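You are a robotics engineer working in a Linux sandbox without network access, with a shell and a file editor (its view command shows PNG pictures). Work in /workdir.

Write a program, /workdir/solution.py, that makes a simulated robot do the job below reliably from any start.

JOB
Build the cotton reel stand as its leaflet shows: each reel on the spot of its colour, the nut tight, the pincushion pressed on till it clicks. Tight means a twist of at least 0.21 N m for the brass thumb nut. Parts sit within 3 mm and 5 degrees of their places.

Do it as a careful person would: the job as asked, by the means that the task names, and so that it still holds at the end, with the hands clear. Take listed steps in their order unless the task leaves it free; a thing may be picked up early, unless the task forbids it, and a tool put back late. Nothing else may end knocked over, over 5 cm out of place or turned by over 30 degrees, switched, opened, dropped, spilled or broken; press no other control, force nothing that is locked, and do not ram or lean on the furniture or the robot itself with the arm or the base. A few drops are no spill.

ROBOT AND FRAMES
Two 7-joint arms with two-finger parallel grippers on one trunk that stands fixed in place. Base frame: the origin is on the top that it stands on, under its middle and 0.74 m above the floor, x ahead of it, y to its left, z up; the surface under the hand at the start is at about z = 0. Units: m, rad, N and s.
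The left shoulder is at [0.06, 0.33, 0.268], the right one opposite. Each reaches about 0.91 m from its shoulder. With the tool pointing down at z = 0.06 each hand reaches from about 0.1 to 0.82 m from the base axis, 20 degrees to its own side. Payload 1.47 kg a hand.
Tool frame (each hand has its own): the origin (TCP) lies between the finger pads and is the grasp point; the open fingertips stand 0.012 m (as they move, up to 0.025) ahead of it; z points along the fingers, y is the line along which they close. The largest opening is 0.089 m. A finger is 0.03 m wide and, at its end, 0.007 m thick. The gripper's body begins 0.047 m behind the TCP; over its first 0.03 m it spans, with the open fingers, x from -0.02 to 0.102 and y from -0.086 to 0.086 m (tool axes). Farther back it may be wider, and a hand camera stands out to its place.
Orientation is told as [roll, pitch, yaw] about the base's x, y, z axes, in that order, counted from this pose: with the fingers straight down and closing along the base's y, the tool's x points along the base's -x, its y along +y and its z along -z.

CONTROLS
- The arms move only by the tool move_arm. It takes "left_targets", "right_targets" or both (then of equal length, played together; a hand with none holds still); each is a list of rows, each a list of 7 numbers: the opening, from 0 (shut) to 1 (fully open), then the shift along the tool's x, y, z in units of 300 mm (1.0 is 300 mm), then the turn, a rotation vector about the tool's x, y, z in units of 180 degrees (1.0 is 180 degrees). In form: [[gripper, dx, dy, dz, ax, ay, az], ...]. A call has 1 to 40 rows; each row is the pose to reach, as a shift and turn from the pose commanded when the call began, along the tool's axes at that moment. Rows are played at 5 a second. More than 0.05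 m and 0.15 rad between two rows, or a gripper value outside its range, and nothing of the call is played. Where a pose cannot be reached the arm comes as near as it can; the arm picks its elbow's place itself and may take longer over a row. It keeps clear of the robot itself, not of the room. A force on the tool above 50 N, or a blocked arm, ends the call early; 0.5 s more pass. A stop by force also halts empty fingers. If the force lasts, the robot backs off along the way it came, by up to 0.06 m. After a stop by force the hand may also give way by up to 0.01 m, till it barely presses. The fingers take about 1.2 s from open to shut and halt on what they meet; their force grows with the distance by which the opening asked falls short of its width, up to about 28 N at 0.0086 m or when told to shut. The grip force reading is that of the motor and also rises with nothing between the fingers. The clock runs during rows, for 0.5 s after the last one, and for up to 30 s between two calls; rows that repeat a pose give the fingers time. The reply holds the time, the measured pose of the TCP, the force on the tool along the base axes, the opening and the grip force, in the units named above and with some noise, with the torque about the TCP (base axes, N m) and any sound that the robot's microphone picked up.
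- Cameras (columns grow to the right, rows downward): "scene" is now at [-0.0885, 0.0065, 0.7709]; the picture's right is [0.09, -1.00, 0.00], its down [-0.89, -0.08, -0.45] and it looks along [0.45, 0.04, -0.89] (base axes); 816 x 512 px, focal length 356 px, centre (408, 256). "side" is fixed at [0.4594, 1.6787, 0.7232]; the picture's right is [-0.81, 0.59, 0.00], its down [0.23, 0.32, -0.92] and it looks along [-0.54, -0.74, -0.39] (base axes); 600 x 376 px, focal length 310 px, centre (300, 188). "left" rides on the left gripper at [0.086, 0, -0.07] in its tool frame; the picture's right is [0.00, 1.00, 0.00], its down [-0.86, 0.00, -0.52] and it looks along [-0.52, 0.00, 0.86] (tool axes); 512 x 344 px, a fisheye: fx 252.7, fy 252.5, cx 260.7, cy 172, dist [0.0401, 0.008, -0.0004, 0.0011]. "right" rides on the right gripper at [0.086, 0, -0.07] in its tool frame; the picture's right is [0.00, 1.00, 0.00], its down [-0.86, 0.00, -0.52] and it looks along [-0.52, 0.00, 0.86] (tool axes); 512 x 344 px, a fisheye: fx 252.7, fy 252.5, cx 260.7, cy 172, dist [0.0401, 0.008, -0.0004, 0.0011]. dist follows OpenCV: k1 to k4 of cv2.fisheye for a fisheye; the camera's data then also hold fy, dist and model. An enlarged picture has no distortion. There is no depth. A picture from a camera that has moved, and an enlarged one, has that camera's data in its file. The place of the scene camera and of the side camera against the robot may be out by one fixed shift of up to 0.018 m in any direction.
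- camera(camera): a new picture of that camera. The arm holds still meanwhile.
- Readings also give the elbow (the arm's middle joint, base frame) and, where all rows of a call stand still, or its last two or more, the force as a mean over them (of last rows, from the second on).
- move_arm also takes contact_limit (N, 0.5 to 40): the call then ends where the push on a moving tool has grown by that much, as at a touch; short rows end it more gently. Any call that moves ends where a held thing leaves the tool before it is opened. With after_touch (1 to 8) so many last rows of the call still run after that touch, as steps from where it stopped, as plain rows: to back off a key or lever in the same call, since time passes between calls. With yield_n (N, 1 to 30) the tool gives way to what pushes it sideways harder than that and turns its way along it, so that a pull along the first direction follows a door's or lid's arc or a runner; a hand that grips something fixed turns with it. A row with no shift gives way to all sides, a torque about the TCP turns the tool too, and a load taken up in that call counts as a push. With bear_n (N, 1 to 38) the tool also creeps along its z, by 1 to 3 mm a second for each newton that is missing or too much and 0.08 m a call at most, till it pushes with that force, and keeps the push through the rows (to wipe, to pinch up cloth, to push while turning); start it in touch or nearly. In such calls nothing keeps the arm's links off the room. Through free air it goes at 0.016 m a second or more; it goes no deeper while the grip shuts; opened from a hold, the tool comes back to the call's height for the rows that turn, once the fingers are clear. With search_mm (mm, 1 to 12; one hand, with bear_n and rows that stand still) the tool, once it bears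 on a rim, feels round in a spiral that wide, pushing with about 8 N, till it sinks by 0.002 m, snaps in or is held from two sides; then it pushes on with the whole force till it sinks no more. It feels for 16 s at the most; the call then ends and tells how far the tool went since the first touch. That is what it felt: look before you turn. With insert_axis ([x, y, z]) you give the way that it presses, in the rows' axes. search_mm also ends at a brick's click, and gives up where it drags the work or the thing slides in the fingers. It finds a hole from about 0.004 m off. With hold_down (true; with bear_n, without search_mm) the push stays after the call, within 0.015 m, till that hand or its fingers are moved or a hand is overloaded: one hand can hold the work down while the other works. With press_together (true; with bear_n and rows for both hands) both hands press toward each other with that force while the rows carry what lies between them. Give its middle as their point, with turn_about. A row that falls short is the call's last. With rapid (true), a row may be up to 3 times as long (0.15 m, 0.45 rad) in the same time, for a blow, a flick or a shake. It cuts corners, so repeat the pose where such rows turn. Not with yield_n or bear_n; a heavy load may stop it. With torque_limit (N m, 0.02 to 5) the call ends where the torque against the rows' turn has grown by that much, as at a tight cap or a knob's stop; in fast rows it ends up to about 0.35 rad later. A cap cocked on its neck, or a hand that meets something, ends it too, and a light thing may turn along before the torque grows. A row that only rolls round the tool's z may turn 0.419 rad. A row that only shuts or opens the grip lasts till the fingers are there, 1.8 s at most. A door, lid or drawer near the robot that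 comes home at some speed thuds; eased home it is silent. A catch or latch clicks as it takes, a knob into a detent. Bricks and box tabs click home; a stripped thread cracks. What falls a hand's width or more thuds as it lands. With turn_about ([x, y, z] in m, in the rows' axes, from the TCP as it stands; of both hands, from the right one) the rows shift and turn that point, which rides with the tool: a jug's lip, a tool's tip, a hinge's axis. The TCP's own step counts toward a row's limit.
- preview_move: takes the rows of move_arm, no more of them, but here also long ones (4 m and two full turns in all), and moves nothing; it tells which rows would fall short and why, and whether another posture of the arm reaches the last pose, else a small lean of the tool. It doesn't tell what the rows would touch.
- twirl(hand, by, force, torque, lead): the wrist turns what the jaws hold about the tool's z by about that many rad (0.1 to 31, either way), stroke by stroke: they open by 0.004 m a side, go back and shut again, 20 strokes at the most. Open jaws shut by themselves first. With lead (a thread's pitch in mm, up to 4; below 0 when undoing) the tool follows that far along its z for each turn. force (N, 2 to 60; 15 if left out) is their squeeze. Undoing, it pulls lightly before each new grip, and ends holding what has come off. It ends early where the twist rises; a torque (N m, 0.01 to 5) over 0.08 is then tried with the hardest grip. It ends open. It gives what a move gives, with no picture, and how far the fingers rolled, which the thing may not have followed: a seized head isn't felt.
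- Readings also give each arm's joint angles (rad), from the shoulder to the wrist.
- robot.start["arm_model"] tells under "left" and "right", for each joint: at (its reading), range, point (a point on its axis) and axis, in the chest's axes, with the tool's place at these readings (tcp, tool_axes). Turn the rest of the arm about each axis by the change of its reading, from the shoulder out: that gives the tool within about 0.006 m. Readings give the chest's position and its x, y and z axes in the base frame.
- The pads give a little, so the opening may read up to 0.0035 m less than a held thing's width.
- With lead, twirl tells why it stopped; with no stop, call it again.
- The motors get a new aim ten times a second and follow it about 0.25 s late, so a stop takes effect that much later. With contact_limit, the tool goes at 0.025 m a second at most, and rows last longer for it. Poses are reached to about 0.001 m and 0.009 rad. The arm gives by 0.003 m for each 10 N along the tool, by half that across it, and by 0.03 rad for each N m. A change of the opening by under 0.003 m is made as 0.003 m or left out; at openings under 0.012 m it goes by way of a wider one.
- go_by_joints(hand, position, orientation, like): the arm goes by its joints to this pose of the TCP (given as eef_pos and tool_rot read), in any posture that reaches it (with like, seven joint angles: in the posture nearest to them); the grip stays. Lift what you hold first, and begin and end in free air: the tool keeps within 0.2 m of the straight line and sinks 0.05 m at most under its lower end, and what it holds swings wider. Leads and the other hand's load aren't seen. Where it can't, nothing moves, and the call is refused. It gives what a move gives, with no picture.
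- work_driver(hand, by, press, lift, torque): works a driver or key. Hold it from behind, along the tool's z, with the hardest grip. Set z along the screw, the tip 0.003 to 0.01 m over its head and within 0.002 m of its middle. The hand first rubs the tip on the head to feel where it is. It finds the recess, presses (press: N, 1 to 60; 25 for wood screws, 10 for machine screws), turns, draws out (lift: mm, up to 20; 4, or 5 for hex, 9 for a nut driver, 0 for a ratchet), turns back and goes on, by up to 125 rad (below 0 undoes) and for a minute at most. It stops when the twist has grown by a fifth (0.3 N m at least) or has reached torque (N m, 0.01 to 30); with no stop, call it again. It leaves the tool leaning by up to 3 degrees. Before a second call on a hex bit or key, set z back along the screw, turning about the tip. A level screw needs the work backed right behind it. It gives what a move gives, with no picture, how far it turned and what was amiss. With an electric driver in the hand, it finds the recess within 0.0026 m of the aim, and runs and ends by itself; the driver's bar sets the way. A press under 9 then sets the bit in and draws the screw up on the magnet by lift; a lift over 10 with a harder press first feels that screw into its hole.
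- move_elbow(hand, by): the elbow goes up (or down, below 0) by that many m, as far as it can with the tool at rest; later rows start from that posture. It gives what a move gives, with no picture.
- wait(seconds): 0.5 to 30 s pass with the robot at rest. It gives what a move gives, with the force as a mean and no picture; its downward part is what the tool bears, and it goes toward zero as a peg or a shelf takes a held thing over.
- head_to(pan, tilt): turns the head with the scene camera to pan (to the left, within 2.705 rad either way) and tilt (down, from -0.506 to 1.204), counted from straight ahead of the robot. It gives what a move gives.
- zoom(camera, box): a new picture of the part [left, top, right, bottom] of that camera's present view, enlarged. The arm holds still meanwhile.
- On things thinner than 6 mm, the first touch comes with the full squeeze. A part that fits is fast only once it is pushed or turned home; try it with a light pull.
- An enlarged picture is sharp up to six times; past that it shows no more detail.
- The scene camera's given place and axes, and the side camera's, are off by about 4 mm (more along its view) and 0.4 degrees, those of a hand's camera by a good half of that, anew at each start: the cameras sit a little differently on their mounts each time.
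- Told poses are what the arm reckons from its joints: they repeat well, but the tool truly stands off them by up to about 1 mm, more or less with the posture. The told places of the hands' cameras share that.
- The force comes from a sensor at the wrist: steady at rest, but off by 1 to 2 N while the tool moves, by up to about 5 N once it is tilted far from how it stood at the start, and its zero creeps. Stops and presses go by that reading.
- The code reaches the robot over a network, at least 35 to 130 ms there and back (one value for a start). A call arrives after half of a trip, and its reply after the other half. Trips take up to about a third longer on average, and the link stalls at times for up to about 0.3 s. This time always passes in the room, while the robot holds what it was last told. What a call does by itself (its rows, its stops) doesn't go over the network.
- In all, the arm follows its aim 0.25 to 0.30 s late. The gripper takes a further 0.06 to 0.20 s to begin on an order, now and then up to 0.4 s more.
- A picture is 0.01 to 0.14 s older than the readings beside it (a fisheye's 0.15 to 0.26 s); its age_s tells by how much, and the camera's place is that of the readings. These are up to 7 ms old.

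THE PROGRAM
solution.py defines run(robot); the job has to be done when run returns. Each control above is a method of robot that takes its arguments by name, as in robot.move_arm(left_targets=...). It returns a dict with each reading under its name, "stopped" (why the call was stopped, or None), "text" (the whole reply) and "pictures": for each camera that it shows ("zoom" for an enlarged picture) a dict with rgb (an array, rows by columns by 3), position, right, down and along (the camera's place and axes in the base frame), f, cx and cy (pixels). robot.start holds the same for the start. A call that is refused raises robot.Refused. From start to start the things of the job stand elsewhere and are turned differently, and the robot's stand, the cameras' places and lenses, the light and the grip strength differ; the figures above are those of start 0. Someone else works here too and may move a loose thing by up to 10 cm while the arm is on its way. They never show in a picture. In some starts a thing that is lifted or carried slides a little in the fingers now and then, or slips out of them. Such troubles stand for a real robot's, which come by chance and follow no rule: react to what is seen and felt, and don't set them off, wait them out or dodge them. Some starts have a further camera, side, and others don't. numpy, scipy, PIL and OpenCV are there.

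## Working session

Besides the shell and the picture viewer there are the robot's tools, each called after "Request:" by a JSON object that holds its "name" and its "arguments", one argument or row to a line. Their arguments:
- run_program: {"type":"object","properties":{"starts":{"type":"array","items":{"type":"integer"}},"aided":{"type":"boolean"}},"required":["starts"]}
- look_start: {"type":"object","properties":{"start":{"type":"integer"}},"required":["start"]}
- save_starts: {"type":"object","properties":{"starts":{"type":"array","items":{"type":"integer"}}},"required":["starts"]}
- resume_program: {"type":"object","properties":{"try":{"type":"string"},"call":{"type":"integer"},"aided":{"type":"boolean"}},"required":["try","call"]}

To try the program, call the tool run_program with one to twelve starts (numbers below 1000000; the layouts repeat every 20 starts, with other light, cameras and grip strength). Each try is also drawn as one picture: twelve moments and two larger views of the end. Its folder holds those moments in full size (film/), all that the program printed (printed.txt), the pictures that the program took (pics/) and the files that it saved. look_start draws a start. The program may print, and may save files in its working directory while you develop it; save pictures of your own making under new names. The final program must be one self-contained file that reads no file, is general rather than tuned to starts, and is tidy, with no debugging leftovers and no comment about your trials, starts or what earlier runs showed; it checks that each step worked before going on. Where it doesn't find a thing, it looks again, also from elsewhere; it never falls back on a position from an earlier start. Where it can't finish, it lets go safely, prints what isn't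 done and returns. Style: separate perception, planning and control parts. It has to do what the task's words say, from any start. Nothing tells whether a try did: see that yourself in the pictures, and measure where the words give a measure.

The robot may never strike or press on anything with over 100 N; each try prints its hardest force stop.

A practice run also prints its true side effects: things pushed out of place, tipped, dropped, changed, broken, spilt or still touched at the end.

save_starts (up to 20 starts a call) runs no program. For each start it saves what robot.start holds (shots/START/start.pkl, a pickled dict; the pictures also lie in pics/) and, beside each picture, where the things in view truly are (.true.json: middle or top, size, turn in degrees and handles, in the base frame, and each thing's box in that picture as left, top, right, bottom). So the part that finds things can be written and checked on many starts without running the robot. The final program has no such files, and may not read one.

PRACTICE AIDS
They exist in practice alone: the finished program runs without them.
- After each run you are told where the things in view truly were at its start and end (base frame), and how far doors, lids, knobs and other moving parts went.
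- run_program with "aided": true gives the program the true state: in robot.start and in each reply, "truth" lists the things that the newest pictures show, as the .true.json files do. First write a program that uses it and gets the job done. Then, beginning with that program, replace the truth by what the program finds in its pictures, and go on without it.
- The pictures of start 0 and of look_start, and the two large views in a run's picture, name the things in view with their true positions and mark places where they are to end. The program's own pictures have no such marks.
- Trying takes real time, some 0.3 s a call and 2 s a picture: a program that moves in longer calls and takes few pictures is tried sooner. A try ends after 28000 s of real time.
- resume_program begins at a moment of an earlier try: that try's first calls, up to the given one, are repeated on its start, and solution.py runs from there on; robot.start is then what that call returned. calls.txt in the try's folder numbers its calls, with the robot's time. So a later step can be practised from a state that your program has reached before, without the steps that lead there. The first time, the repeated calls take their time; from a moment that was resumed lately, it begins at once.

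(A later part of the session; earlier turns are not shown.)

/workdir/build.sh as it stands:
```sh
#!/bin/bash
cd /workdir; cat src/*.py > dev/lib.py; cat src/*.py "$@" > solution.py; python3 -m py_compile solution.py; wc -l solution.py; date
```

```bash
cd /workdir; cat src/15_world.py src/30_control.py
```

```text
def find_clutter(view, walls, leaflets, bodies):
    """Posts round every coloured thing on the table that is none of the bodies."""
    known = np.zeros(view.rgb.shape[:2], np.uint8)
    for body in bodies:
        draw(known, view.camera, body, "hidden")
    for foot in leaflets:
        corners = leaflet_points(np.array([[-0.5], [0.5]]) * LEAFLET_WIDTH, [0.0, 1.0])
        fill_hull(known, view.camera, foot + corners.reshape(-1, 3), HIDDEN)

    def square(metres):
        return np.ones((1 + round(metres / view.camera.pixel_size(np.zeros(3))),) * 2, np.uint8)

    vivid = np.linalg.norm(cv2.blur(view.chroma, (3, 3)), axis=2) > 0.12
    strange = (vivid & (cv2.dilate(known, square(0.016)) == 0)).astype(np.uint8)
    strange = cv2.dilate(cv2.morphologyEx(strange, cv2.MORPH_OPEN, square(0.005)), square(0.006))
    heights = np.arange(0.0, 0.15, 0.005)
    cells = np.array([(x, y, 0.0) for x in np.arange(0.0, walls[0] - 0.05, 0.01)
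                      for y in np.arange(walls[1] + 0.05, FAR_LEFT, 0.01)])
    filled = sample(strange, view.camera.project(cells[:, None] + heights[:, None] * UP))
    mostly = np.cumsum(filled, axis=1) >= 0.75 * np.arange(1, len(heights) + 1)
    tops = (heights * filled * mostly).max(1) * filled[:, 0]
    return np.column_stack([cells[:, :2], np.full(len(cells), 0.007), tops + 0.01])[tops > 0]


# ---- What is known of the table ------------------------------------------------------

GLIMPSED, SEEN, SURELY_SEEN = 0.5, 0.6, 0.68    # scores of a sighting
UNMOVED_BONUS = 0.04                            # from above, a nut looks alike either way up
TRACKED = 0.45                                  # the support of a fit


class World:
    """The room, and the last place at which each part was seen."""

    def __init__(self):
        self.walls, self.leaflets = None, []
        self.clutter = np.empty((0, 4))
        self.parts = {}
        self.mounted = set()
        self.lost = set()                       # not where they were last seen
        self.fallen = set()                     # these may lie on their sides

    def loose(self):
        return [shape for shape in LOOSE_PARTS if shape not in self.mounted]

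    def stand(self):
        return [body for shape, body in self.parts.items() if shape in {BASE, *self.mounted}]

    def riders(self, host):
        return [self.parts[shape] for shape in LOOSE_PARTS
                if shape in self.mounted and HOST[shape] is host]

    def neighbours(self, shape):
        """The loose parts that may be in the way of a hand that takes this one, nearest first."""
        gaps = {other: np.linalg.norm(self.parts[other].middle - self.parts[shape].middle)
                - other.radius for other in self.loose() if other is not shape}
        return sorted((other for other in gaps if gaps[other] < 0.09), key=gaps.get)

    def nearer_than(self, body, eye):
        """The parts that may hide some of this one; the flat ones with pins hardly do."""
        distance = np.linalg.norm(body.middle - eye)
        return [other for shape, other in self.parts.items()
                if shape is not body.shape and not shape.pins
                and np.linalg.norm(other.middle - eye) < distance]

    def seat(self, shape):
        return seat_on(self.parts[HOST[shape]], shape)

    def stand_shape(self):
        """The base and all that is mounted on it, as one shape."""
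        inner = [self.parts[BASE].inverse().carry(self.parts[shape]) for shape in self.mounted]
        return replace(BASE, solids=BASE.solids + tuple(
            solid.placed(body) for body in inner for solid in body.shape.solids))

    def tier_twist(self):
        return wrap(self.parts[TIER].yaw - self.parts[BASE].yaw)

    def at_turn_of(self, shape):
        """The world as it will be when this part's turn has come."""
        future = copy.copy(self)
        future.parts, future.mounted = dict(self.parts), set(self.mounted)
        for earlier in LOOSE_PARTS[:LOOSE_PARTS.index(shape)]:
            future.parts[earlier] = future.seat(earlier)
            future.mounted.add(earlier)
        return future

    def note(self, body):
        """Notes a part's new place; what is mounted on it goes along."""
        for rider in self.riders(body.shape):
            self.note(body.carry(self.parts[body.shape].inverse().carry(rider)))
        self.parts[body.shape] = body
        self.lost.discard(body.shape)

    def note_drop(self, body):
        """Notes where a part left the fingers; where it came to rest has yet to be seen."""
        self.note(body)
        self.lost.add(body.shape)
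        self.fallen.add(body.shape)

    def read_room(self, view):
        self.walls = find_walls(view) or self.walls
        self.leaflets = find_leaflets(view) or self.leaflets

    def read_table(self, view):
        self.parts = {shape: body for shape, body in self.parts.items() if shape is BASE}
        self.spot(view, [BASE, *LOOSE_PARTS])
        self.clutter = find_clutter(view, self.walls, self.leaflets, self.parts.values())

    def decks(self):
        """The z of each level top of the stand, with the part that it belongs to."""
        return {body.origin[2] + z: body for body in self.stand() for *_, z in body.shape.pins}

    def ways_to_rest(self, shape):
        """Lists of the poses in which a part may be found; a fallen one also on the stand."""
        if shape is BASE or shape not in self.fallen:
            return [resting_poses(self.stand_shape() if shape is BASE else shape)]
        return [resting_poses(shape, level, lean)
                for level in (0.0, *self.decks()) for lean in (0.0, *shape.leans)]

    def spot(self, view, shapes):
        """Looks for parts, notes them and returns their shapes."""
        found = [Sighting(replace(body, shape=shape), score)
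                 for shape in shapes for poses in self.ways_to_rest(shape)
                 for body, score in sightings(view, poses)]
        for shape in self.fallen.intersection(shapes, self.parts, LOOSE_PARTS) - self.lost:
            body, score = judge(view, fit_resting(view, self.parts[shape]))
            found.append(Sighting(body, score + UNMOVED_BONUS))
        taken = [body for body in self.stand() if BASE not in shapes]
        for body, score in sorted(found, key=lambda sighting: -sighting.score):
            before = self.parts.get(body.shape)
            moved = before is not None and np.linalg.norm(before.middle - body.middle) > 0.04
            if (score > (SURELY_SEEN if moved else SEEN) and self._is_open(view, body, taken)
                    and all(other.shape is not body.shape for other in taken)):
                taken.append(body)
                self.note(body)
                if moved or before is None:
                    nearby = post_distances(self.clutter, body.rim_points()) < 0.01
                    self.clutter = self.clutter[~nearby]
        return {body.shape for body in taken} & {*shapes}

    def _is_open(self, view, body, others):
        """Whether the body would have support and room, and the camera a free sight of it."""
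        if body.bottom > 0.005 and not any(
                abs(body.bottom - level) < 0.005
                and np.linalg.norm((body.middle - deck.origin)[:2]) < deck.shape.radius
                for level, deck in self.decks().items()):
            return False
        eye, (ahead, right) = view.camera.position, self.walls
        ray = np.linspace(body.middle, eye, int(np.linalg.norm(eye - body.middle) / 0.004))
        on_table = 0.015 < body.middle[0] < ahead and right < body.middle[1] < FAR_LEFT
        if not on_table or any(leaflet_distances(foot, ray).min() < 0 for foot in self.leaflets):
            return False
        posts = np.reshape([post for other in others for post in other.posts()
                            if post[3] > body.bottom + 0.005], (-1, 4))
        radii = 0.6 * body.shape.radius * (np.arange(len(ray)) == 0)
        return bool(np.all(post_distances(posts, ray, radii) > 0))

    def track(self, view, host, cover=None):
        """Measures the base or the mounted tier anew; tells whether it was where expected.

        The cover is a part that hides some of it.
        """
        body, in_front = self.parts[host], [cover] if cover else []
        riders = [body.inverse().carry(r) for r in self.riders(host) if r.shape is not TIER]
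        if host is BASE and TIER in self.mounted:
            in_front += [self.parts[TIER], *self.riders(TIER)]
        fit = fit_any_twist(partial(fit_resting, view, in_front=in_front, riders=riders), body)
        if fit.support > TRACKED:
            self.note(fit.body)
        return fit.support > TRACKED

    def confirm(self, view, shape, height):
        """A part as the picture shows it on its pin, at about this height; or None."""
        seat = self.seat(shape).at_height(height)
        order = nearest_last(view, [seat] + [b for b in self.stand() if b.shape is not shape])
        in_front = order[[body.shape for body in order].index(shape) + 1:]
        fit = fit_any_twist(partial(fit_on_pin, view, in_front=in_front), seat)
        return fit.body if judge(view, fit, in_front, alone=False).score > SEEN else None



# ======================================================================================
# Control
# ======================================================================================

MOST_ROWS = 40
SETTLE_ROWS = 2                                 # a picture is up to 0.26 s old
SCENE_ZOOM = 2.5


class Mishap(Exception):
    """A step went wrong in a way that a new attempt may mend."""


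class Link:
    """The robot, with its latest readings."""

    def __init__(self, robot):
        self.robot = robot
        self.readings = dict(robot.start)
        self.heard_click = False

    def call(self, control, **arguments):
        try:
            reply = getattr(self.robot, control)(**arguments)
        except self.robot.Refused as refusal:
            raise Mishap(f"{control} was refused: {refusal}") from refusal
        if control != "preview_move":
            self.readings.update(reply)
            self.heard_click |= bool(re.search(r"heard:.*(snap|click)", reply["text"]))
        return reply

    def picture(self, camera, box=None):
        if box is None:
            return self.call("camera", camera=camera)["pictures"][camera]
        return self.call("zoom", camera=camera, box=[int(v) for v in box])["pictures"]["zoom"]


class Head:
    """The scene camera."""

    def __init__(self, link):
        self.link = link
        self.gains = white_balance(link.robot.start["pictures"]["scene"]["rgb"])
        self.shift = np.zeros(3)                # how far its told place is out

    def aim(self, pan):
        self.link.call("head_to", pan=pan, tilt=1.1)

    def look(self):
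        return self.view_of(self.link.picture("scene"))

    def look_closely(self, points):
        """The whole picture, made sharper round the points by four enlarged pictures."""
        whole = self.link.picture("scene")
        camera = self.view_of(whole).camera
        size = np.array(camera.size)
        pixels = np.clip(camera.project(points), 0, size)
        low, high = pixels.min(0), pixels.max(0)
        tile = np.minimum(size * ((high - low) / size).max() * 0.51, size)
        mosaic = dict(whole, **{key: whole[key] * SCENE_ZOOM for key in ("f", "cx", "cy")})
        canvas = cv2.resize(whole["rgb"], None, fx=SCENE_ZOOM, fy=SCENE_ZOOM)
        for corner in itertools.product(*zip(low, high - tile)):
            corner = np.clip(corner, 0, size - tile)
            part = self.link.picture("scene", [*corner, *(corner + tile)])
            scale = mosaic["f"] / part["f"]
            warp = [[scale, 0, mosaic["cx"] - 0.5 - scale * (part["cx"] - 0.5)],
                    [0, scale, mosaic["cy"] - 0.5 - scale * (part["cy"] - 0.5)]]
            cv2.warpAffine(part["rgb"], np.array(warp), canvas.shape[1::-1], canvas,
                           borderMode=cv2.BORDER_TRANSPARENT)
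        return dict(mosaic, rgb=canvas)

    def view_of(self, picture):
        return View(dict(picture, position=np.add(picture["position"], self.shift)), self.gains)


class Arm:
    """One arm with its fingers and its camera."""

    def __init__(self, link, side):
        self.link, self.side = link, side
        start = link.robot.start
        self.chain = Chain(start["arm_model"][side], start["chest position"])
        self.lens = start["pictures"][side]
        self.gains = white_balance(self.lens["rgb"])
        self.mount_error = np.zeros(6)
        self.calibrated = False                 # only then does it aim well enough for a pin
        self.pose = self.measured_pose          # as commanded: rows count from here
        self.width = min(self.opening, FULL_OPENING)
        self.held = None                        # the part in the fingers, in the tool's frame
        self.refused = []                       # targets that the robot would not go to
        self.trail = []                         # the way back to its rest, leg by leg

    def reading(self, name):
        return np.array(self.link.readings[f"{self.side}_{name}"])

    @property
    def measured_pose(self):
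        rotation = Rotation.from_euler("xyz", self.reading("tool_rot")).as_matrix()
        return Frame(self.reading("eef_pos"), rotation @ TOOL_DOWN)

    @property
    def opening(self):
        return float(self.reading("opening"))

    @property
    def posture(self):
        return self.chain.posture(self.reading("joint angles"))

    def _rows(self, poses):
        rows, previous = [], np.zeros(3)
        for pose in map(self.pose.inverse().carry, poses):
            spin = rotation_vector(pose.axes)
            if np.linalg.norm(spin - previous) > np.pi:         # more than half a turn
                spin = spin * (1 - 2 * np.pi / np.linalg.norm(spin))
            previous = spin
            rows.append([self.width / FULL_OPENING, *(pose.origin / 0.3), *(spin / np.pi)])
        return {f"{self.side}_targets": np.array(rows).tolist()}

    def can_follow(self, poses):
        """Asks the robot whether it would reach all of the poses."""
        stride = -(-len(poses) // MOST_ROWS)
        reply = self.link.call("preview_move", **self._rows(poses[::-stride][::-1]))
        return f"{self.side} hand would fall short" not in reply["text"]

    def play(self, poses, **limits):
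        """Plays one call's rows and keeps track of the commanded pose."""
        start, goal = self.pose, poses[-1]
        reply = self.link.call("move_arm", **self._rows(poses), **limits)
        self.pose, measured = goal, self.measured_pose
        if "row's line" in reply["text"]:
            way = goal.origin - start.origin
            self.pose = goal.shifted(way * ((measured.origin - goal.origin) @ way)
                                     / max(way @ way, 1e-12))
        distance, angle = self.pose.gap_to(measured)
        if "measured one" in reply["text"] or distance > 0.004 or angle > 0.025:
            self.pose = measured
        return reply

    def travel(self, poses):
        """Follows the poses through free air and comes to rest."""
        poses = poses + poses[-1:] * SETTLE_ROWS
        for first in range(0, len(poses), MOST_ROWS):
            reply = self.play(poses[first:first + MOST_ROWS])
            if reply["stopped"]:
                raise Mishap(f"the {self.side} arm was stopped: {reply['stopped']}")
        if self.measured_pose.gap_to(poses[-1])[0] > 0.004:
            raise Mishap(f"the {self.side} arm fell short")

    def follow(self, way):
        """Takes the steps of a way as far as the robot agrees; tells whether it got there."""
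        for kind, leg in itertools.groupby(way.steps, type):
            leg = list(leg)
            descent = line(way.above, way.target) if leg[-1] is way.steps[-1] else []
            back = [self.posture] if kind is Posture else leg[::-1] + [self.pose]
            if not self.take(leg, descent):
                self.refused.append(way.target)
                return False
            self.trail.append(back)
        return True

    def take(self, leg, onward=()):
        """Goes along poses, or into a posture, if the robot agrees to that and the onward poses."""
        if isinstance(leg[-1], Posture):
            return self.take_posture(leg[-1])
        agreed = self.can_follow([*leg, *onward])
        if agreed:
            self.travel(leg)
        return agreed

    def rise(self, height):
        self.travel(line(self.pose, self.pose.shifted(UP * height)))

    def feel_towards(self, goal, force, step=0.012):
        """Goes straight and slowly to the goal, or till the push has grown by the force."""
        return self.play(line(self.pose, goal, step)[:MOST_ROWS], contact_limit=force)

    def feel_round(self):
        """Bears down on a rim and feels round it till the held part sinks."""
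        down = (-self.pose.axes[2]).tolist()
        reply = self.play([self.pose] * 3, bear_n=8, search_mm=3, insert_axis=down)
        self.pose = self.measured_pose
        return reply

    def set_width(self, width):
        """Opens the fingers to a width; 0 grips."""
        self.width = min(width, FULL_OPENING)
        self.play([self.pose])

    def holds(self, held):
        """Whether the fingers stand as far apart as a part in them is wide.

        A part that was taken askew may have turned square.
        """
        shape = held.shape
        least = shape.grip_width if is_square(held) else min(shape.grip_width, shape.height)
        return least - 0.006 < self.opening < gripped_width(held) + 0.003

    def let_go(self, clearance):
        self.set_width(open_width(self.held, clearance))
        self.held = None

    def take_posture(self, posture):
        """Moves the elbow while the tool stays where it is; tells whether the robot agreed."""
        orientation = Rotation.from_matrix(self.pose.axes @ TOOL_DOWN).as_euler("xyz")
        try:
            self.link.call("go_by_joints", hand=self.side, position=self.pose.origin.tolist(),
                           orientation=orientation.tolist(), like=posture.joints.tolist())
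        except Mishap:
            return False
        return True

    def screw_down(self, torque):
        """Turns a nut along its thread; tells whether it came to take the torque."""
        for _ in range(8):
            stopped = self.link.call("twirl", hand=self.side, by=9.0, torque=torque,
                                     lead=THREAD_PITCH_MM)["stopped"]
            self.pose, self.width = self.measured_pose, min(self.opening, FULL_OPENING)
            if stopped:
                return "torque asked" in stopped
        return False

    def look(self, points):
        """An enlarged picture of the hand's camera that holds the points, as far as it can."""
        local = self.measured_pose.carry(HAND_CAMERA).inverse().point(points)
        local[:, 2] = np.maximum(local[:, 2], 0.01)
        lens, size = self.lens, np.array(self.lens["rgb"].shape[1::-1])
        matrix = np.array([[lens["f"], 0, lens["cx"]], [0, lens["fy"], lens["cy"]], [0, 0, 1]])
        pixels = cv2.fisheye.distortPoints((local[:, :2] / local[:, 2:])[None], matrix,
                                           np.array(lens["dist"], float))[0]
        low, high = np.clip([pixels.min(0), pixels.max(0)], 0, size)
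        side = np.clip((high - low).max(), 90, size.min())
        corner = np.clip((low + high - side) / 2, 0, size - side)
        picture = self.link.picture(self.side, [*corner, *(corner + side)])
        return View(picture, self.gains, self.mount_error, self.opening)
```

```bash
cd /workdir; sed -n 1,330p src/40_task.py
```

```text
# ======================================================================================
# The job
# ======================================================================================

ATTEMPTS = 7
RELAYS = 5                                      # moves that may be needed to get at one part
REFUSALS = 8                                    # ways that are offered to the robot in a row
PARKED, LOOKOUT = (0.7, 0.48), (-0.35, 0.55)    # how far out and how high an idle arm is
EASY_REACH, BUILDING_REACH = 0.35, 0.58         # from the shoulder to the stand
STAND_SURROUND = 0.2                            # within this, the stand may hem a part in
TOUCH_FORCE, SLIDE_FORCE = 8.0, 10.0
PRESS_FORCES = (22.0, 30.0, 38.0)
PUSH_WIDTH = 0.013                              # the fingertips straddle the rod
HEIGHT_TOLERANCE, TWIST_TOLERANCE = 0.003, 0.04
REEL_PLAY = 0.04                                # a reel turns this far before the tier follows
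NUT_TORQUE = 0.32


class Unfinished(Exception):
    """The job can't be taken any further."""


def to_seat(world, arm, held):
    return seatings(held, world.seat(held.shape)) if arm.calibrated else []


class Job:
    """Builds the stand step by step. Between two steps both arms are parked."""

    def __init__(self, robot):
        self.link = Link(robot)
        self.head = Head(self.link)
        self.arms = [Arm(self.link, side) for side in ("left", "right")]
        self.world = World()
        self.tight = self.pressed = False

    def build(self):
        self.look_round()
        for shape in LOOSE_PARTS:
            self.persist(self.clear_ahead, shape)
        for shape in LOOSE_PARTS:
            self.persist(self.mount, shape)
            if shape in (TIER, NUT):
                self.persist(self.square_tier)
            if shape is NUT:
                self.persist(self.tighten)
        self.persist(self.press_home)

    def undone(self):
        left = [f"the {shape.name} is not in its place" for shape in self.world.loose()]
        return (left + ["the nut is not tight"] * (not self.tight)
                + ["the pincushion is not pressed on"] * (not self.pressed))

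    def persist(self, step, *arguments):
        """Repeats a step till it works."""
        for arm in self.arms:
            arm.refused.clear()
        for _ in range(ATTEMPTS):
            try:
                return step(*arguments)
            except Mishap as mishap:
                print(f"Trying again: {mishap}.")
                self.withdraw()
        raise Unfinished(f"{ATTEMPTS} attempts at one step failed")

    # ---- Getting about ---------------------------------------------------------------

    def other(self, arm):
        return self.arms[1 - self.arms.index(arm)]

    def arms_by_ease(self):
        """The arms, from the one that has the stand most easily in reach."""
        base = self.world.parts[BASE].origin
        return sorted(self.arms, key=lambda arm: abs(arm.chain.reach(base) - EASY_REACH))

    def builders(self):
        return [arm for arm in self.arms_by_ease() if arm.calibrated]

    def obstacles(self, arm, without=None, world=None):
        return Obstacles.of(world or self.world, arm.chain, self.other(arm).posture,
                            arm.held.shape if arm.held else without, arm.refused)

    def planner(self, arm):
        width = open_width(arm.held, RELEASE_CLEARANCE) if arm.held else arm.opening
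        return Planner(arm.chain, self.obstacles(arm), width, arm.held)

    def go(self, arm, targets):
        """Takes the arm to above the best of the targets; returns the way, or None."""
        for _ in range(REFUSALS):
            way = next(self.planner(arm).ways(arm.posture, arm.pose, targets), None)
            if way is None or arm.follow(way):
                return way
        return None

    def rest(self, arm, place=PARKED):
        targets = rest_poses(arm.chain, *place)
        while not (any(arm.pose.is_near(t.pose) for t in targets) or self.go(arm, targets)):
            if not self.back_out(arm):
                raise Mishap(f"the {arm.side} arm has no way to its rest")
        arm.trail.clear()
        level = self.planner(arm).level_elbow(arm.posture)
        if level and abs(arm.posture.joints[2]) > 0.15:
            arm.take_posture(level)

    def back_out(self, arm):
        """Undoes the last leg of the way by which the arm came; tells whether there was room."""
        if not arm.trail:
            return False
        leg = arm.trail.pop()
        if isinstance(leg[0], Frame):
            leg = line(arm.pose, leg[0]) + leg[1:]
            if not self.planner(arm).trace(arm.posture, leg):
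                return False
        return arm.take(leg)

    def rest_both(self, place=PARKED):
        """Parks both arms, first the one whose hand is lower."""
        for arm in sorted(self.arms, key=lambda arm: arm.pose.origin[2]):
            self.rest(arm, place)

    def withdraw(self):
        """After a mishap, takes the hands up and away from whatever they were at."""
        for arm in self.arms:
            try:
                if arm.held and not arm.holds(arm.held):
                    self.world.note_drop(arm.pose.carry(arm.held).resting_on(0.0))
                    arm.held = None
                if not arm.held and arm.width == 0:
                    arm.set_width(arm.opening + 2 * RELEASE_CLEARANCE)
                if arm.pose.origin[2] < 0.22:
                    arm.rise(min(0.22 - arm.pose.origin[2], LOOK_RISE))
                if not arm.held:
                    self.rest(arm)
            except Mishap as mishap:
                print(f"While withdrawing: {mishap}.")

    # ---- Finding things --------------------------------------------------------------

    def look_round(self):
        """Learns the room, finds every part and calibrates the cameras."""
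        self.persist(self.find_room)
        self.persist(self.find_base)
        for arm in self.arms:
            self.persist(self.calibrate, arm)
        self.persist(self.align_head)
        self.persist(self.rest_both)
        for shape in LOOSE_PARTS:
            if shape not in self.world.parts:
                self.persist(self.sweep, shape)

    def find_room(self):
        for pan in (-0.12, -0.35, 0.1):
            self.head.aim(pan)
            self.world.read_room(self.head.look())
            if self.world.walls:
                return
        raise Unfinished("the ends of the table can't be seen")

    def survey(self):
        """A sharp picture of the table from the head, with the arms out of its way."""
        self.rest_both(LOOKOUT)
        self.world.read_room(self.head.look())
        right = max(self.world.walls[1], -0.75)
        return self.head.look_closely(np.array([(x, y, 0.0) for x in (0.0, 0.68)
                                                for y in (right, 0.6)]))

    def find_base(self):
        self.world.read_table(self.head.view_of(self.survey()))
        if BASE not in self.world.parts:
            self.sweep(BASE)

    def align_head(self):
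        """Corrects the told place of the head's camera by the base, and reads the table anew."""
        picture, base = self.survey(), self.world.parts[BASE]
        view = self.head.view_of(picture)
        for seen, score in sightings(view, resting_poses(BASE)):
            shift = base.origin - fit_resting(view, seen, loose_height=True).body.origin
            if score > SEEN and np.linalg.norm(shift) < 0.03:
                self.head.shift = shift
        self.world.read_table(self.head.view_of(picture))

    def calibrate(self, arm):
        """Finds how the hand's camera sits on its mount, from views of the bare base.

        An arm that is too far from the base for that only hands parts over.
        """
        self.find_lost()
        far = arm.chain.reach(self.world.parts[BASE].origin) > BUILDING_REACH
        if far and arm is not self.arms_by_ease()[0]:
            return
        self.rest(self.other(arm))
        views, fits = [], []
        for quarter in range(4):
            base = self.world.parts[BASE]
            if not self.go(arm, calibration_viewpoints(arm.chain, base, quarter)):
                continue
            view = arm.look(ball(base.middle, 1.25 * BASE.radius))
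            if self.world.spot(view, [BASE]):
                views.append(view)
                fits.append(fit_resting(view, self.world.parts[BASE], loose_height=True))
        if len(views) < 2:
            self.world.lost.add(BASE)
            raise Mishap(f"the {arm.side} hand did not see the base twice")
        mount_error, base, miss = calibrate(views, fits)
        if miss > 0.0005:
            raise Mishap(f"the {arm.side} hand's views of the base disagree")
        arm.mount_error, arm.calibrated = mount_error, True
        self.world.note(base)

    def find_lost(self):
        """Looks for parts that have gone from their places: from the head, then with the hands.

        Any other part that does not show upright may have been knocked over.
        """
        world = self.world
        if world.lost:
            world.fallen |= world.lost
            view, wanted = self.head.view_of(self.survey()), {*world.lost, *world.loose()}
            unseen = wanted - world.spot(view, wanted)
            if unseen - world.fallen:
                world.fallen |= unseen
                world.spot(view, wanted)
            while world.lost:
                self.sweep(next(iter(world.lost)))
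            self.rest_both()

    def sweep(self, shape):
        """Looks over the table with the hands, first where the arms hide it from the head."""
        near = [arm.chain.shoulder * [1.5, 1.4, 0.0] for arm in self.arms]
        if shape in self.world.parts:
            near = [self.world.parts[shape].origin]
        for point in search_points(self.world, near):
            for arm in sorted(self.arms, key=lambda arm: arm.chain.reach(point)):
                self.rest(self.other(arm))
                if self.go(arm, viewpoints(point, YAWS[::2], 0.3, 0.13)):
                    view = arm.look(ball(point, 0.3))
                    if shape in self.world.spot(view, {shape, *self.world.loose()}):
                        return self.rest(arm)
                    break
        raise Unfinished(f"the {shape.name} can't be found")

    # ---- Taking a part ---------------------------------------------------------------

    def holder(self):
        return next((arm for arm in self.arms if arm.held), None)

    def plan_fetch(self, world, shape, destinations):
        """The best way to a part from which an arm can go on to destinations(arm, held).

        Returns the arm and its way, or None.
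        """
        body = world.parts[shape]
        obstacles = {arm: self.obstacles(arm, shape, world) for arm in self.arms}
        options = itertools.product((FINGER_CLEARANCE, RELEASE_CLEARANCE), grasps(body))
        for clearance, group in options:
            ways = {arm: way_to_fetch(arm.chain, obstacles[arm], arm.posture, body, group,
                                      clearance, partial(destinations, arm)) for arm in self.arms}
            if any(ways.values()):
                return min((item for item in ways.items() if item[1]), key=lambda i: i[1].cost)
        return None

    def fetch(self, shape, destinations):
        """Takes a part with an arm that can go on to destinations(arm, held); None if none can."""
        for _ in range(REFUSALS):
            plan = self.plan_fetch(self.world, shape, destinations)
            if plan is None:
                return None
            arm, way = plan
            arm.set_width(way.opening)
            if arm.follow(way):
                self.grasp(arm, self.world.parts[shape], way.target)
                return arm
            self.rest(arm)
        raise Mishap(f"the robot refused every way to the {shape.name}")

    def grasp(self, arm, expected, planned):
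        """From above a part, looks at it, goes down and grips it."""
        shape, world = expected.shape, self.world
        if shape not in world.spot(arm.look(ball(expected.middle, 0.12)), world.loose()):
            world.lost.add(shape)
            raise Mishap(f"the {shape.name} is not where it was")
        body = world.parts[shape]
        if abs(body.axes[2, 2] - expected.axes[2, 2]) > 0.5:
            raise Mishap(f"the {shape.name} rests another way up than it seemed")
        target = min(itertools.chain(*grasps(body)), key=lambda pose: sum(pose.gap_to(planned)))
        planner = Planner(arm.chain, self.obstacles(arm, shape), arm.width)
        if not target.is_near(planned, 0.02, 0.2) or planner.crowding(target, 0.001) == np.inf:
            raise Mishap(f"things round the {shape.name} have moved")
        arm.travel(line(arm.pose, target.shifted(UP * 0.055)))
        if arm.feel_towards(target, TOUCH_FORCE)["stopped"]:
            raise Mishap(f"the fingers met something beside the {shape.name}")
        self.measure_between_fingers(arm, body)
        arm.set_width(0.0)
        if not arm.holds(in_hand(target, body)):
            raise Mishap(f"the fingers did not close on the {shape.name}")
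        arm.held = self.measure_between_fingers(arm, body)
        arm.rise(LOOK_RISE)

    def measure_between_fingers(self, arm, body):
        """The part in the tool's frame. Where its edges show badly, its colours have to do."""
        view = arm.look(ball(body.middle, 1.5 * max(body.shape.radius, body.shape.height / 2)))
        in_front = self.world.nearer_than(body, view.camera.position)
        fit = fit_resting(view, body, in_front)
        if fit.support > TRACKED and fit.body.is_near(body, 0.007):
            return in_hand(view.tool, fit.body)
        if resemblance(view, body, in_front=in_front).item() > GLIMPSED:
            return in_hand(view.tool, body)
        raise Mishap(f"the {body.shape.name} is not between the fingers")

    def carry(self, shape, destinations):
        """Takes a part to above one of destinations(arm, held); returns the way, or None."""
        arm = self.holder() or self.fetch(shape, destinations)
        return arm and self.go(arm, destinations(arm, arm.held))

    def move_aside(self, shape):
        """Puts a part on a free spot, upright if that can be done; tells whether it could."""
        world = self.world
        spots = free_spots(shape, world, self.obstacles(self.arms_by_ease()[0]),
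                           [arm.chain for arm in self.arms])
        for lean in (0.0,) if world.parts[shape].upright else (0.0, *shape.leans):
            way = self.carry(shape, lambda _, held: set_downs(held, spots, lean))
            if way:
                arm = self.holder()
                arm.travel(line(arm.pose, way.target.shifted(UP * 0.03)))
                arm.feel_towards(way.target.shifted(UP * -0.003), TOUCH_FORCE / 2)
                world.note(arm.pose.carry(arm.held).resting_on(0.0))
                arm.let_go(FINGER_CLEARANCE)
                arm.rise(LOOK_RISE)
```

```bash
cd /workdir; sed -n 331,600p src/40_task.py; ./build.sh; cd dev; (python3 t_job.py 0 1 2 3 4 5 6 7 8 9 > /tmp/j0.txt 2>&1 &); (python3 t_job.py 10 11 12 13 14 15 16 17 18 19 > /tmp/j1.txt 2>&1 &)
```

```text
                self.rest(arm)
                return True
        return False

    def make_room(self, shape):
        """Moves a part to where it is easier to take, or else a part that is in its way."""
        self.find_lost()
        arm = self.holder()
        for part in [arm.held.shape] if arm else [shape, *self.world.neighbours(shape)]:
            if self.move_aside(part):
                return
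            if self.holder():
                raise Mishap(f"the {part.name} can't be set down")
        self.world.lost.add(shape)
        raise Mishap(f"the {shape.name} can't be moved")

    def will_be_hemmed_in(self, shape):
        """Whether the stand, built up to this part's turn, will leave no way to take it."""
        future = self.world.at_turn_of(shape)
        apart = np.linalg.norm(future.parts[shape].origin - future.parts[BASE].origin)
        return apart < STAND_SURROUND and not self.plan_fetch(future, shape,
                                                              partial(to_seat, future))

    def clear_ahead(self, shape):
        """Moves a part away from the stand while that is still possible."""
        for _ in range(RELAYS):
            self.find_lost()
            if self.holder() or self.will_be_hemmed_in(shape):
                self.make_room(shape)
            else:
                break

    # ---- Putting a part in its place -------------------------------------------------

    def bring(self, shape):
        """Takes a part to above its pin, if need be by way of free spots; returns the way."""
        for _ in range(RELAYS):
            arm = self.holder()
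            hands_fit = arm is None or arm.held.shape is shape
            way = hands_fit and self.carry(shape, partial(to_seat, self.world))
            if way:
                return way
            self.make_room(shape)
        raise Mishap(f"neither arm can bring the {shape.name} to its place")

    def mount(self, shape):
        """Puts a part on its pin, unless it has slipped on to it, and checks that it is there."""
        world = self.world
        if shape in world.mounted:
            return self.rest_both()
        if shape in world.lost and BASE not in world.lost:
            aside = np.linalg.norm((world.parts[shape].origin - world.seat(shape).origin)[:2])
            if aside < 0.02 and self.is_in_place(self.builders()[0], shape):
                return self.rest_both()
        self.find_lost()
        way, arm = self.bring(shape), self.holder()
        self.link.heard_click = False
        self.slide_down(arm, self.line_up(arm, way))
        arm.let_go(RELEASE_CLEARANCE)
        world.note_drop(world.seat(shape))
        arm.rise(LOOK_RISE if shape is not COLUMN else 0.11)
        if not self.is_in_place(arm, shape):
            raise Mishap(f"the {shape.name} is not in its place")
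        return self.rest_both()

    def line_up(self, arm, way):
        """Over the pin, measures both the stand and the held part; returns where to let go."""
        shape, world = arm.held.shape, self.world
        if not arm.holds(arm.held):
            raise Mishap(f"the {shape.name} slipped out of the fingers")
        foot = way.target.carry(arm.held).origin[2]
        view = arm.look(np.vstack([world.parts[HOST[shape]].rim_points(),
                                   arm.pose.carry(arm.held).rim_points()]))
        fit = fit_held(view, arm.held)
        if fit.support > TRACKED and not view.tool.carry(arm.held).is_near(fit.body, 0.001, 0.03):
            arm.held = in_hand(view.tool, fit.body)
        self.track(view, HOST[shape], view.tool.carry(arm.held))
        goal = seating(arm.held, world.seat(shape).at_height(foot), way.target.yaw)
        arm.travel(line(arm.pose, goal.shifted(UP * (entry_height(shape) + 0.005 - foot))))
        return goal

    def track(self, view, host, cover=None):
        """Makes sure that the stand is where it was, and measures it anew."""
        if not self.world.track(view, host, cover):
            if not self.world.spot(view, [BASE]):
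                self.world.lost.add(BASE)
            raise Mishap("the stand is not where it was")

    def slide_down(self, arm, goal):
        """Lowers the held part on its pin and feels for the way where it catches.

        A part that wedges well down its pin is left to slide the rest once it is let go.
        """
        shape = arm.held.shape
        threaded = min(entry_height(shape) - 0.015, landing_height(shape) + 0.035)
        low_enough = max(threaded, goal.carry(arm.held).origin[2] + HEIGHT_TOLERANCE)
        for _ in range(4):
            arm.feel_towards(goal, SLIDE_FORCE)
            if not arm.holds(arm.held):
                raise Mishap(f"the {shape.name} slipped out of the fingers")
            if arm.measured_pose.carry(arm.held).origin[2] < low_enough:
                return
            arm.feel_round()
            goal = arm.pose.at_height(goal.origin[2])
        raise Mishap(f"the {shape.name} does not slide down")

    def inspect(self, arm, shape, height):
        """A part on its pin, seen from several sides till it shows at this height; or None."""
        world, body = self.world, None
        seat = world.seat(shape)
        points = np.vstack([world.parts[HOST[shape]].rim_points(), seat.rim_points()])
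        overhead = shape is not COLUMN and np.linalg.norm(arm.pose.origin - seat.origin) < 0.15
        for third in range(-1 if overhead else 0, 3):
            if third < 0 or self.go(arm, inspection_viewpoints(seat, third)):
                view = arm.look(points)
                seen = world.confirm(view, shape, height)
                if not seen and world.track(view, HOST[shape], world.seat(shape)):
                    seen = world.confirm(view, shape, height)
                body = seen or body
                if body and body.origin[2] < height + HEIGHT_TOLERANCE:
                    break
        return body

    def is_in_place(self, arm, shape):
        """Checks in pictures that a part sits on its pin; one that hangs high gets a push."""
        world = self.world
        height = landing_height(shape)
        body = self.inspect(arm, shape, height)
        if body and body.origin[2] > height + HEIGHT_TOLERANCE:
            self.push_on(self.stand_over(body, PUSH_WIDTH), body, SLIDE_FORCE)
            raise Mishap(f"the {shape.name} hung on its pin")
        if body:
            world.mounted.add(shape)
            world.note(replace(body, origin=world.seat(shape).at_height(height).origin))
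        return body is not None

    # ---- Fastening -------------------------------------------------------------------

    def stand_over(self, body, width, grip=None):
        """Brings a hand, opened this wide, right over a part on the stand; returns the arm.

        From there the pads can go straight down to the z of a grip, if one is given.
        """
        shape = body.shape
        height = max(body.origin[2] + shape.height, entry_height(shape)) + 0.035
        for arm in self.builders():
            self.rest(self.other(arm))
            arm.set_width(width)
            end = self.world.seat(shape).at_height(grip or height).origin
            if self.go(arm, [Target(tool_pose(end, yaw), 0.0, height - end[2]) for yaw in YAWS]):
                self.track(arm.look(self.world.parts[HOST[shape]].rim_points()), HOST[shape])
                top = self.world.seat(shape).at_height(height - 0.01).origin
                arm.travel([tool_pose(top, arm.pose.yaw)])
                return arm
        raise Mishap(f"neither arm can stand over the {shape.name}")

    def push_on(self, arm, body, force):
        """Pushes on a part's top with the fingertips, and lifts them off again."""
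        start = arm.pose
        touching = start.at_height(body.origin[2] + body.shape.height + FINGER_TIP)
        arm.travel(line(start, touching.shifted(UP * 0.005)))
        arm.feel_towards(touching.shifted(UP * -0.015), force, step=0.002)
        arm.travel(line(arm.pose, start))

    def grip_on_stand(self, body):
        """Brings a hand's open fingers round a part on the stand; returns the arm."""
        shape, grip = body.shape, body.origin[2] + body.shape.grip_height
        arm = self.stand_over(body, shape.grip_width + 2 * RELEASE_CLEARANCE, grip)
        if arm.feel_towards(arm.pose.at_height(grip + PAD[2]), TOUCH_FORCE)["stopped"]:
            raise Mishap(f"the fingers met something beside the {shape.name}")
        return arm

    def square_tier(self):
        """Turns the tier, by its hub or by a reel, till its spots line up with the base's."""
        world = self.world
        self.find_lost()
        if abs(world.tier_twist()) < TWIST_TOLERANCE:
            return
        handle = next(iter(world.riders(TIER)), world.parts[TIER])
        arm = self.grip_on_stand(handle)
        twist, pivot = world.tier_twist(), world.seat(TIER).origin
        play = np.sign(twist) * REEL_PLAY * (handle.shape is not TIER)
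        arm.set_width(0.0)
        arm.travel(line(arm.pose, arm.pose.turned(turn(UP * -(twist + play)), pivot)))
        arm.set_width(handle.shape.grip_width + 2 * RELEASE_CLEARANCE)
        world.note(world.parts[TIER].turned(turn(UP * -twist), pivot))
        arm.rise(0.06)
        self.track(arm.look(world.parts[TIER].rim_points()), TIER)
        if abs(world.tier_twist()) > TWIST_TOLERANCE:
            raise Mishap("the upper tier is still turned")
        self.rest(arm)

    def press_home(self):
        """Presses the pincushion on till it clicks."""
        self.find_lost()
        cushion = self.world.parts[CUSHION]
        arm = self.stand_over(cushion, PUSH_WIDTH)
        for force in PRESS_FORCES:
            if not self.link.heard_click:
                self.push_on(arm, cushion, force)
        if not self.link.heard_click:
            raise Mishap("the pincushion did not click")
        self.pressed = True
        self.rest(arm)

    def tighten(self):
        """Runs the nut down its thread till it takes the torque."""
        world = self.world
        self.find_lost()
        arm = self.grip_on_stand(world.parts[NUT])
        took_torque = arm.screw_down(NUT_TORQUE)
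        arm.rise(0.06)
        nut = self.inspect(arm, NUT, ON_THE_ROD[NUT])
        if nut:
            world.note(nut.at_height(max(nut.origin[2], ON_THE_ROD[NUT])))
        if not (took_torque and nut and nut.origin[2] < ON_THE_ROD[NUT] + HEIGHT_TOLERANCE):
            raise Mishap("the nut is not tight yet")
        self.tight = True
        self.rest(arm)

    def let_go_safely(self):
        """Stands whatever is held on the table and takes the hands away."""
        arm = self.holder()
        try:
            if arm:
                self.make_room(arm.held.shape)
        except Mishap as mishap:
            print(f"Could not set the part down: {mishap}.")
        self.withdraw()


def run(robot):
    job = Job(robot)
    try:
        job.build()
    except Unfinished as reason:
        job.let_go_safely()
        print(f"Stopped because {reason}. Not done: {'; '.join(job.undone())}.")
    else:
        print("The stand is built.")
2366 solution.py
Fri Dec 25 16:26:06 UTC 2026
```

```bash
cd /workdir; sed -n 60,255p src/10_perception.py
```

```text
    def project(self, points):
        local = (points - self.position) @ self.axes
        return local[..., :2] / np.maximum(local[..., 2:], 0.005) * self.focal + self.centre

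    def on_level(self, pixel, height):
        """Where a pixel's ray meets the level plane at this height, or None."""
        ray = self.axes @ np.append((np.asarray(pixel) - self.centre) / self.focal, 1.0)
        if ray[2] > -0.2:
            return None
        return self.position + ray * (height - self.position[2]) / ray[2]

    def inside(self, pixels, border=0.0):
        return np.all((pixels >= border) & (pixels <= np.subtract(self.size, 1 + border)), axis=-1)

    def pixel_size(self, point):
        return max((point - self.position) @ self.axes[:, 2], 0.005) / self.focal

    def corrected(self, error):
        """The camera after a shift and a turn, both given in its own axes."""
        return replace(self, position=self.position + self.axes @ error[:3],
                       axes=self.axes @ turn(error[3:]))

    def window(self, corner, size):
        return replace(self, centre=self.centre - corner, size=tuple(int(s) for s in size))

    def shrunk(self, factor):
        return replace(self, focal=self.focal / factor, centre=(self.centre + 0.5) / factor - 0.5,
                       size=(self.size[0] // factor, self.size[1] // factor))


class View:
    """A picture with its camera. A hand's view also knows where its own fingers are."""

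    def __init__(self, picture, gains, mount_error=np.zeros(6), opening=None):
        self.rgb = cv2.GaussianBlur(np.float32(picture["rgb"]) * gains, (0, 0), 0.7)
        axes = np.column_stack([picture["right"], picture["down"], picture["along"]])
        self.told = Camera(np.array(picture["position"], float), turn(rotation_vector(axes)),
                           picture["f"], np.array([picture["cx"], picture["cy"]]) - 0.5,
                           self.rgb.shape[1::-1])
        self.camera = self.told.corrected(mount_error)
        self.opening = opening
        self.tool = Frame(self.told.position, self.told.axes).carry(HAND_CAMERA.inverse())
        self.log = np.log(self.rgb + 12)
        self.chroma = chromaticity(self.rgb)
        self._likeness = {}

    def likeness(self, material, factor=1):
        """For each pixel, from 0 to 1, how much it looks like the material."""
        if (material, factor) not in self._likeness:
            if factor == 1:
                result = self._compare(material)
            else:
                width, height = self.camera.shrunk(factor).size
                result = cv2.resize(self.likeness(material)[:height * factor, :width * factor],
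                                    (width, height), interpolation=cv2.INTER_AREA)
            self._likeness[material, factor] = result.astype(np.float32)
        return self._likeness[material, factor]

    def _compare(self, material):
        if material in DARK_MATERIALS:
            return np.clip((0.72 - self._relative_brightness()) / 0.25, 0, 1)
        table = paint_likeness(chromaticity(TABLE_PAINT), material)
        result = np.clip((paint_likeness(self.chroma, material) - table) / (1 - table), 0, 1)
        if material == "white":
            result *= np.clip((self._relative_brightness() - 0.35) / 0.25, 0, 1)
        return result

    def _relative_brightness(self):
        """Brightness against the brightest nearby, which shadows change little."""
        brightness = self.rgb.max(-1)
        reach = 2 * int(0.045 * self.camera.focal / (1 if self.opening is not None else 5)) + 1
        smooth = cv2.blur(brightness, (3, 3))
        return brightness / (cv2.dilate(smooth, np.ones((reach, reach), np.uint8)) + 1)

    def finger_corners(self):
        boxes = finger_boxes(self.opening) if self.opening is not None else ()
        return [self.tool.point(list(itertools.product(*zip(*box)))) for box in boxes]


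def sample(image, pixels):
    grid = np.asarray(pixels, np.float32).reshape(-1, pixels.shape[-2], 2)
    values = cv2.remap(image, grid, None, cv2.INTER_LINEAR, borderMode=cv2.BORDER_REPLICATE)
    return values.reshape(pixels.shape[:-1] + image.shape[2:])


# ---- Drawing a part as a camera would see it -----------------------------------------

def circle(solid, radius, z):
    return RING * radius + [solid.x, solid.y, z]


def fill_hull(canvas, camera, points, value):
    pixels = np.clip(camera.project(points), -4000, 4000)
    cv2.fillConvexPoly(canvas, cv2.convexHull(np.int32(np.round(pixels * 16))), value, shift=4)


def draw(canvas, camera, body, material=None):
    """Paints the body's materials, or all of it in one material, from far to near."""
    body = body.facing(camera.position)
    eye = (camera.position - body.origin) @ body.axes[:, 2]
    facing = [s for s in body.shape.solids if s.z0 < s.z1 or (eye > s.z1 if s.z1 else eye < 0)]
    for solid in sorted(facing, key=lambda s: -abs((s.z0 + s.z1) / 2 - eye)):
        rims = np.vstack([circle(solid, solid.r0, solid.z0), circle(solid, solid.r1, solid.z1)])
        fill_hull(canvas, camera, body.point(rims), MATERIALS.index(material or solid.material))


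def render(camera, body, in_front=(), fingers=()):
    """The material that each pixel should show."""
    canvas = np.zeros(camera.size[::-1], np.uint8)
    draw(canvas, camera, body)
    for other in in_front:
        draw(canvas, camera, other, "hidden")
    for corners in fingers:
        fill_hull(canvas, camera, corners, HIDDEN)
    return canvas


def frame_round(camera, body, border):
    """Corner and size of the box of pixels that holds the body."""
    rims = [circle(s, r, z)[::4] for s in body.shape.solids if s.material != "steel"
            for r, z in ((s.r0, s.z0), (s.r1, s.z1))]
    pixels = np.clip(camera.project(body.point(np.vstack(rims))), -1500, 2500)
    corner = np.floor(pixels.min(0) - border).astype(int)
    return corner, np.ceil(pixels.max(0) + border).astype(int) - corner


def cut(image, corner, size, outside=0.0):
    """A box of the image, filled up where it lies outside."""
    result = np.full((size[1], size[0]), outside, image.dtype)
    low, high = np.maximum(corner, 0), np.minimum(corner + size, image.shape[1::-1])
    if np.all(high > low):
        a, b = low - corner, high - corner
        result[a[1]:b[1], a[0]:b[0]] = image[low[1]:high[1], low[0]:high[0]]
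    return result


# ---- Finding a part by its colours ---------------------------------------------------

class Sighting(NamedTuple):
    body: Body
    score: float


def resemblance(view, body, factor=1, reach=0, in_front=(), alone=True):
    """How well the picture shows the body, from 0 to 1, at each shift of up to reach pixels.

    Every material has to be where the body has it and, for a body that stands alone, not in
    the band round it.
    """
    camera = view.camera.shrunk(factor)
    band = max(2, round(0.3 * min(body.shape.radius, 0.03) / camera.pixel_size(body.middle)))
    corner, size = frame_round(camera, body, band + 1)
    nothing = np.zeros((2 * reach + 1, 2 * reach + 1), np.float32)
    if size.max() > 1200:
        return nothing
    labels = render(camera.window(corner, size), body, in_front,
                    view.finger_corners() if reach == 0 else ())

    def mean_over(mask, material):
        mask = np.float32(mask / mask.sum())
        patch = cut(view.likeness(material, factor), corner - reach, size + 2 * reach)
        if reach == 0:
            return (patch * mask).sum(keepdims=True)
        return cv2.matchTemplate(patch, mask, cv2.TM_CCORR)

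    depths = {MATERIALS[m]: cv2.distanceTransform(np.uint8(labels == m), cv2.DIST_L2, 3).clip(0, 4)
              for m in np.unique(labels) if m > THREAD and (labels == m).sum() >= 6}
    if not depths:
        return nothing
    terms = [mean_over(depth ** 2, material) for material, depth in depths.items()]
    weights = [(0.4 if material == "bore" else 1.0) * min(1.0, depth[depth > 0].mean() / 2.5) ** 2
               for material, depth in depths.items()]
    weights = list(np.divide(weights, max(weights)))
    own = ((labels > HIDDEN) & (labels != STEEL)).astype(np.uint8)
    grown = [cv2.dilate(own, cv2.getStructuringElement(cv2.MORPH_ELLIPSE, (2 * k + 1,) * 2))
             for k in (1, band + 1)]
    around = (grown[1] > grown[0]) & (labels == UNKNOWN)
    if alone and around.any():
        vivid = [material for material in depths if material not in ("white", *DARK_MATERIALS)]
        if body.shape.pins:
            vivid = ["wood"]
        spill = sum(mean_over(around, material) for material in vivid
                    if material != "wood" or body.bottom < BASE_TOP / 2)
        terms.append(1 - 1.5 * spill)
        weights.append(1.5)
    logs = [w * np.log(np.clip(t, 0.02, 1)) for w, t in zip(weights, terms)]
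    return np.exp(sum(logs) / sum(weights))


def best_match(view, poses, pixel, factor, reach):
    """The score and the place of the pose that the picture shows best within reach of a pixel."""
    camera, best = view.camera.shrunk(factor), Sighting(None, 0.0)
    for pose in poses:
        anchor = camera.on_level(pixel, pose.middle[2])
        if anchor is None or not (-0.15 < anchor[0] < 0.9 and abs(anchor[1]) < 1.0):
            break
```

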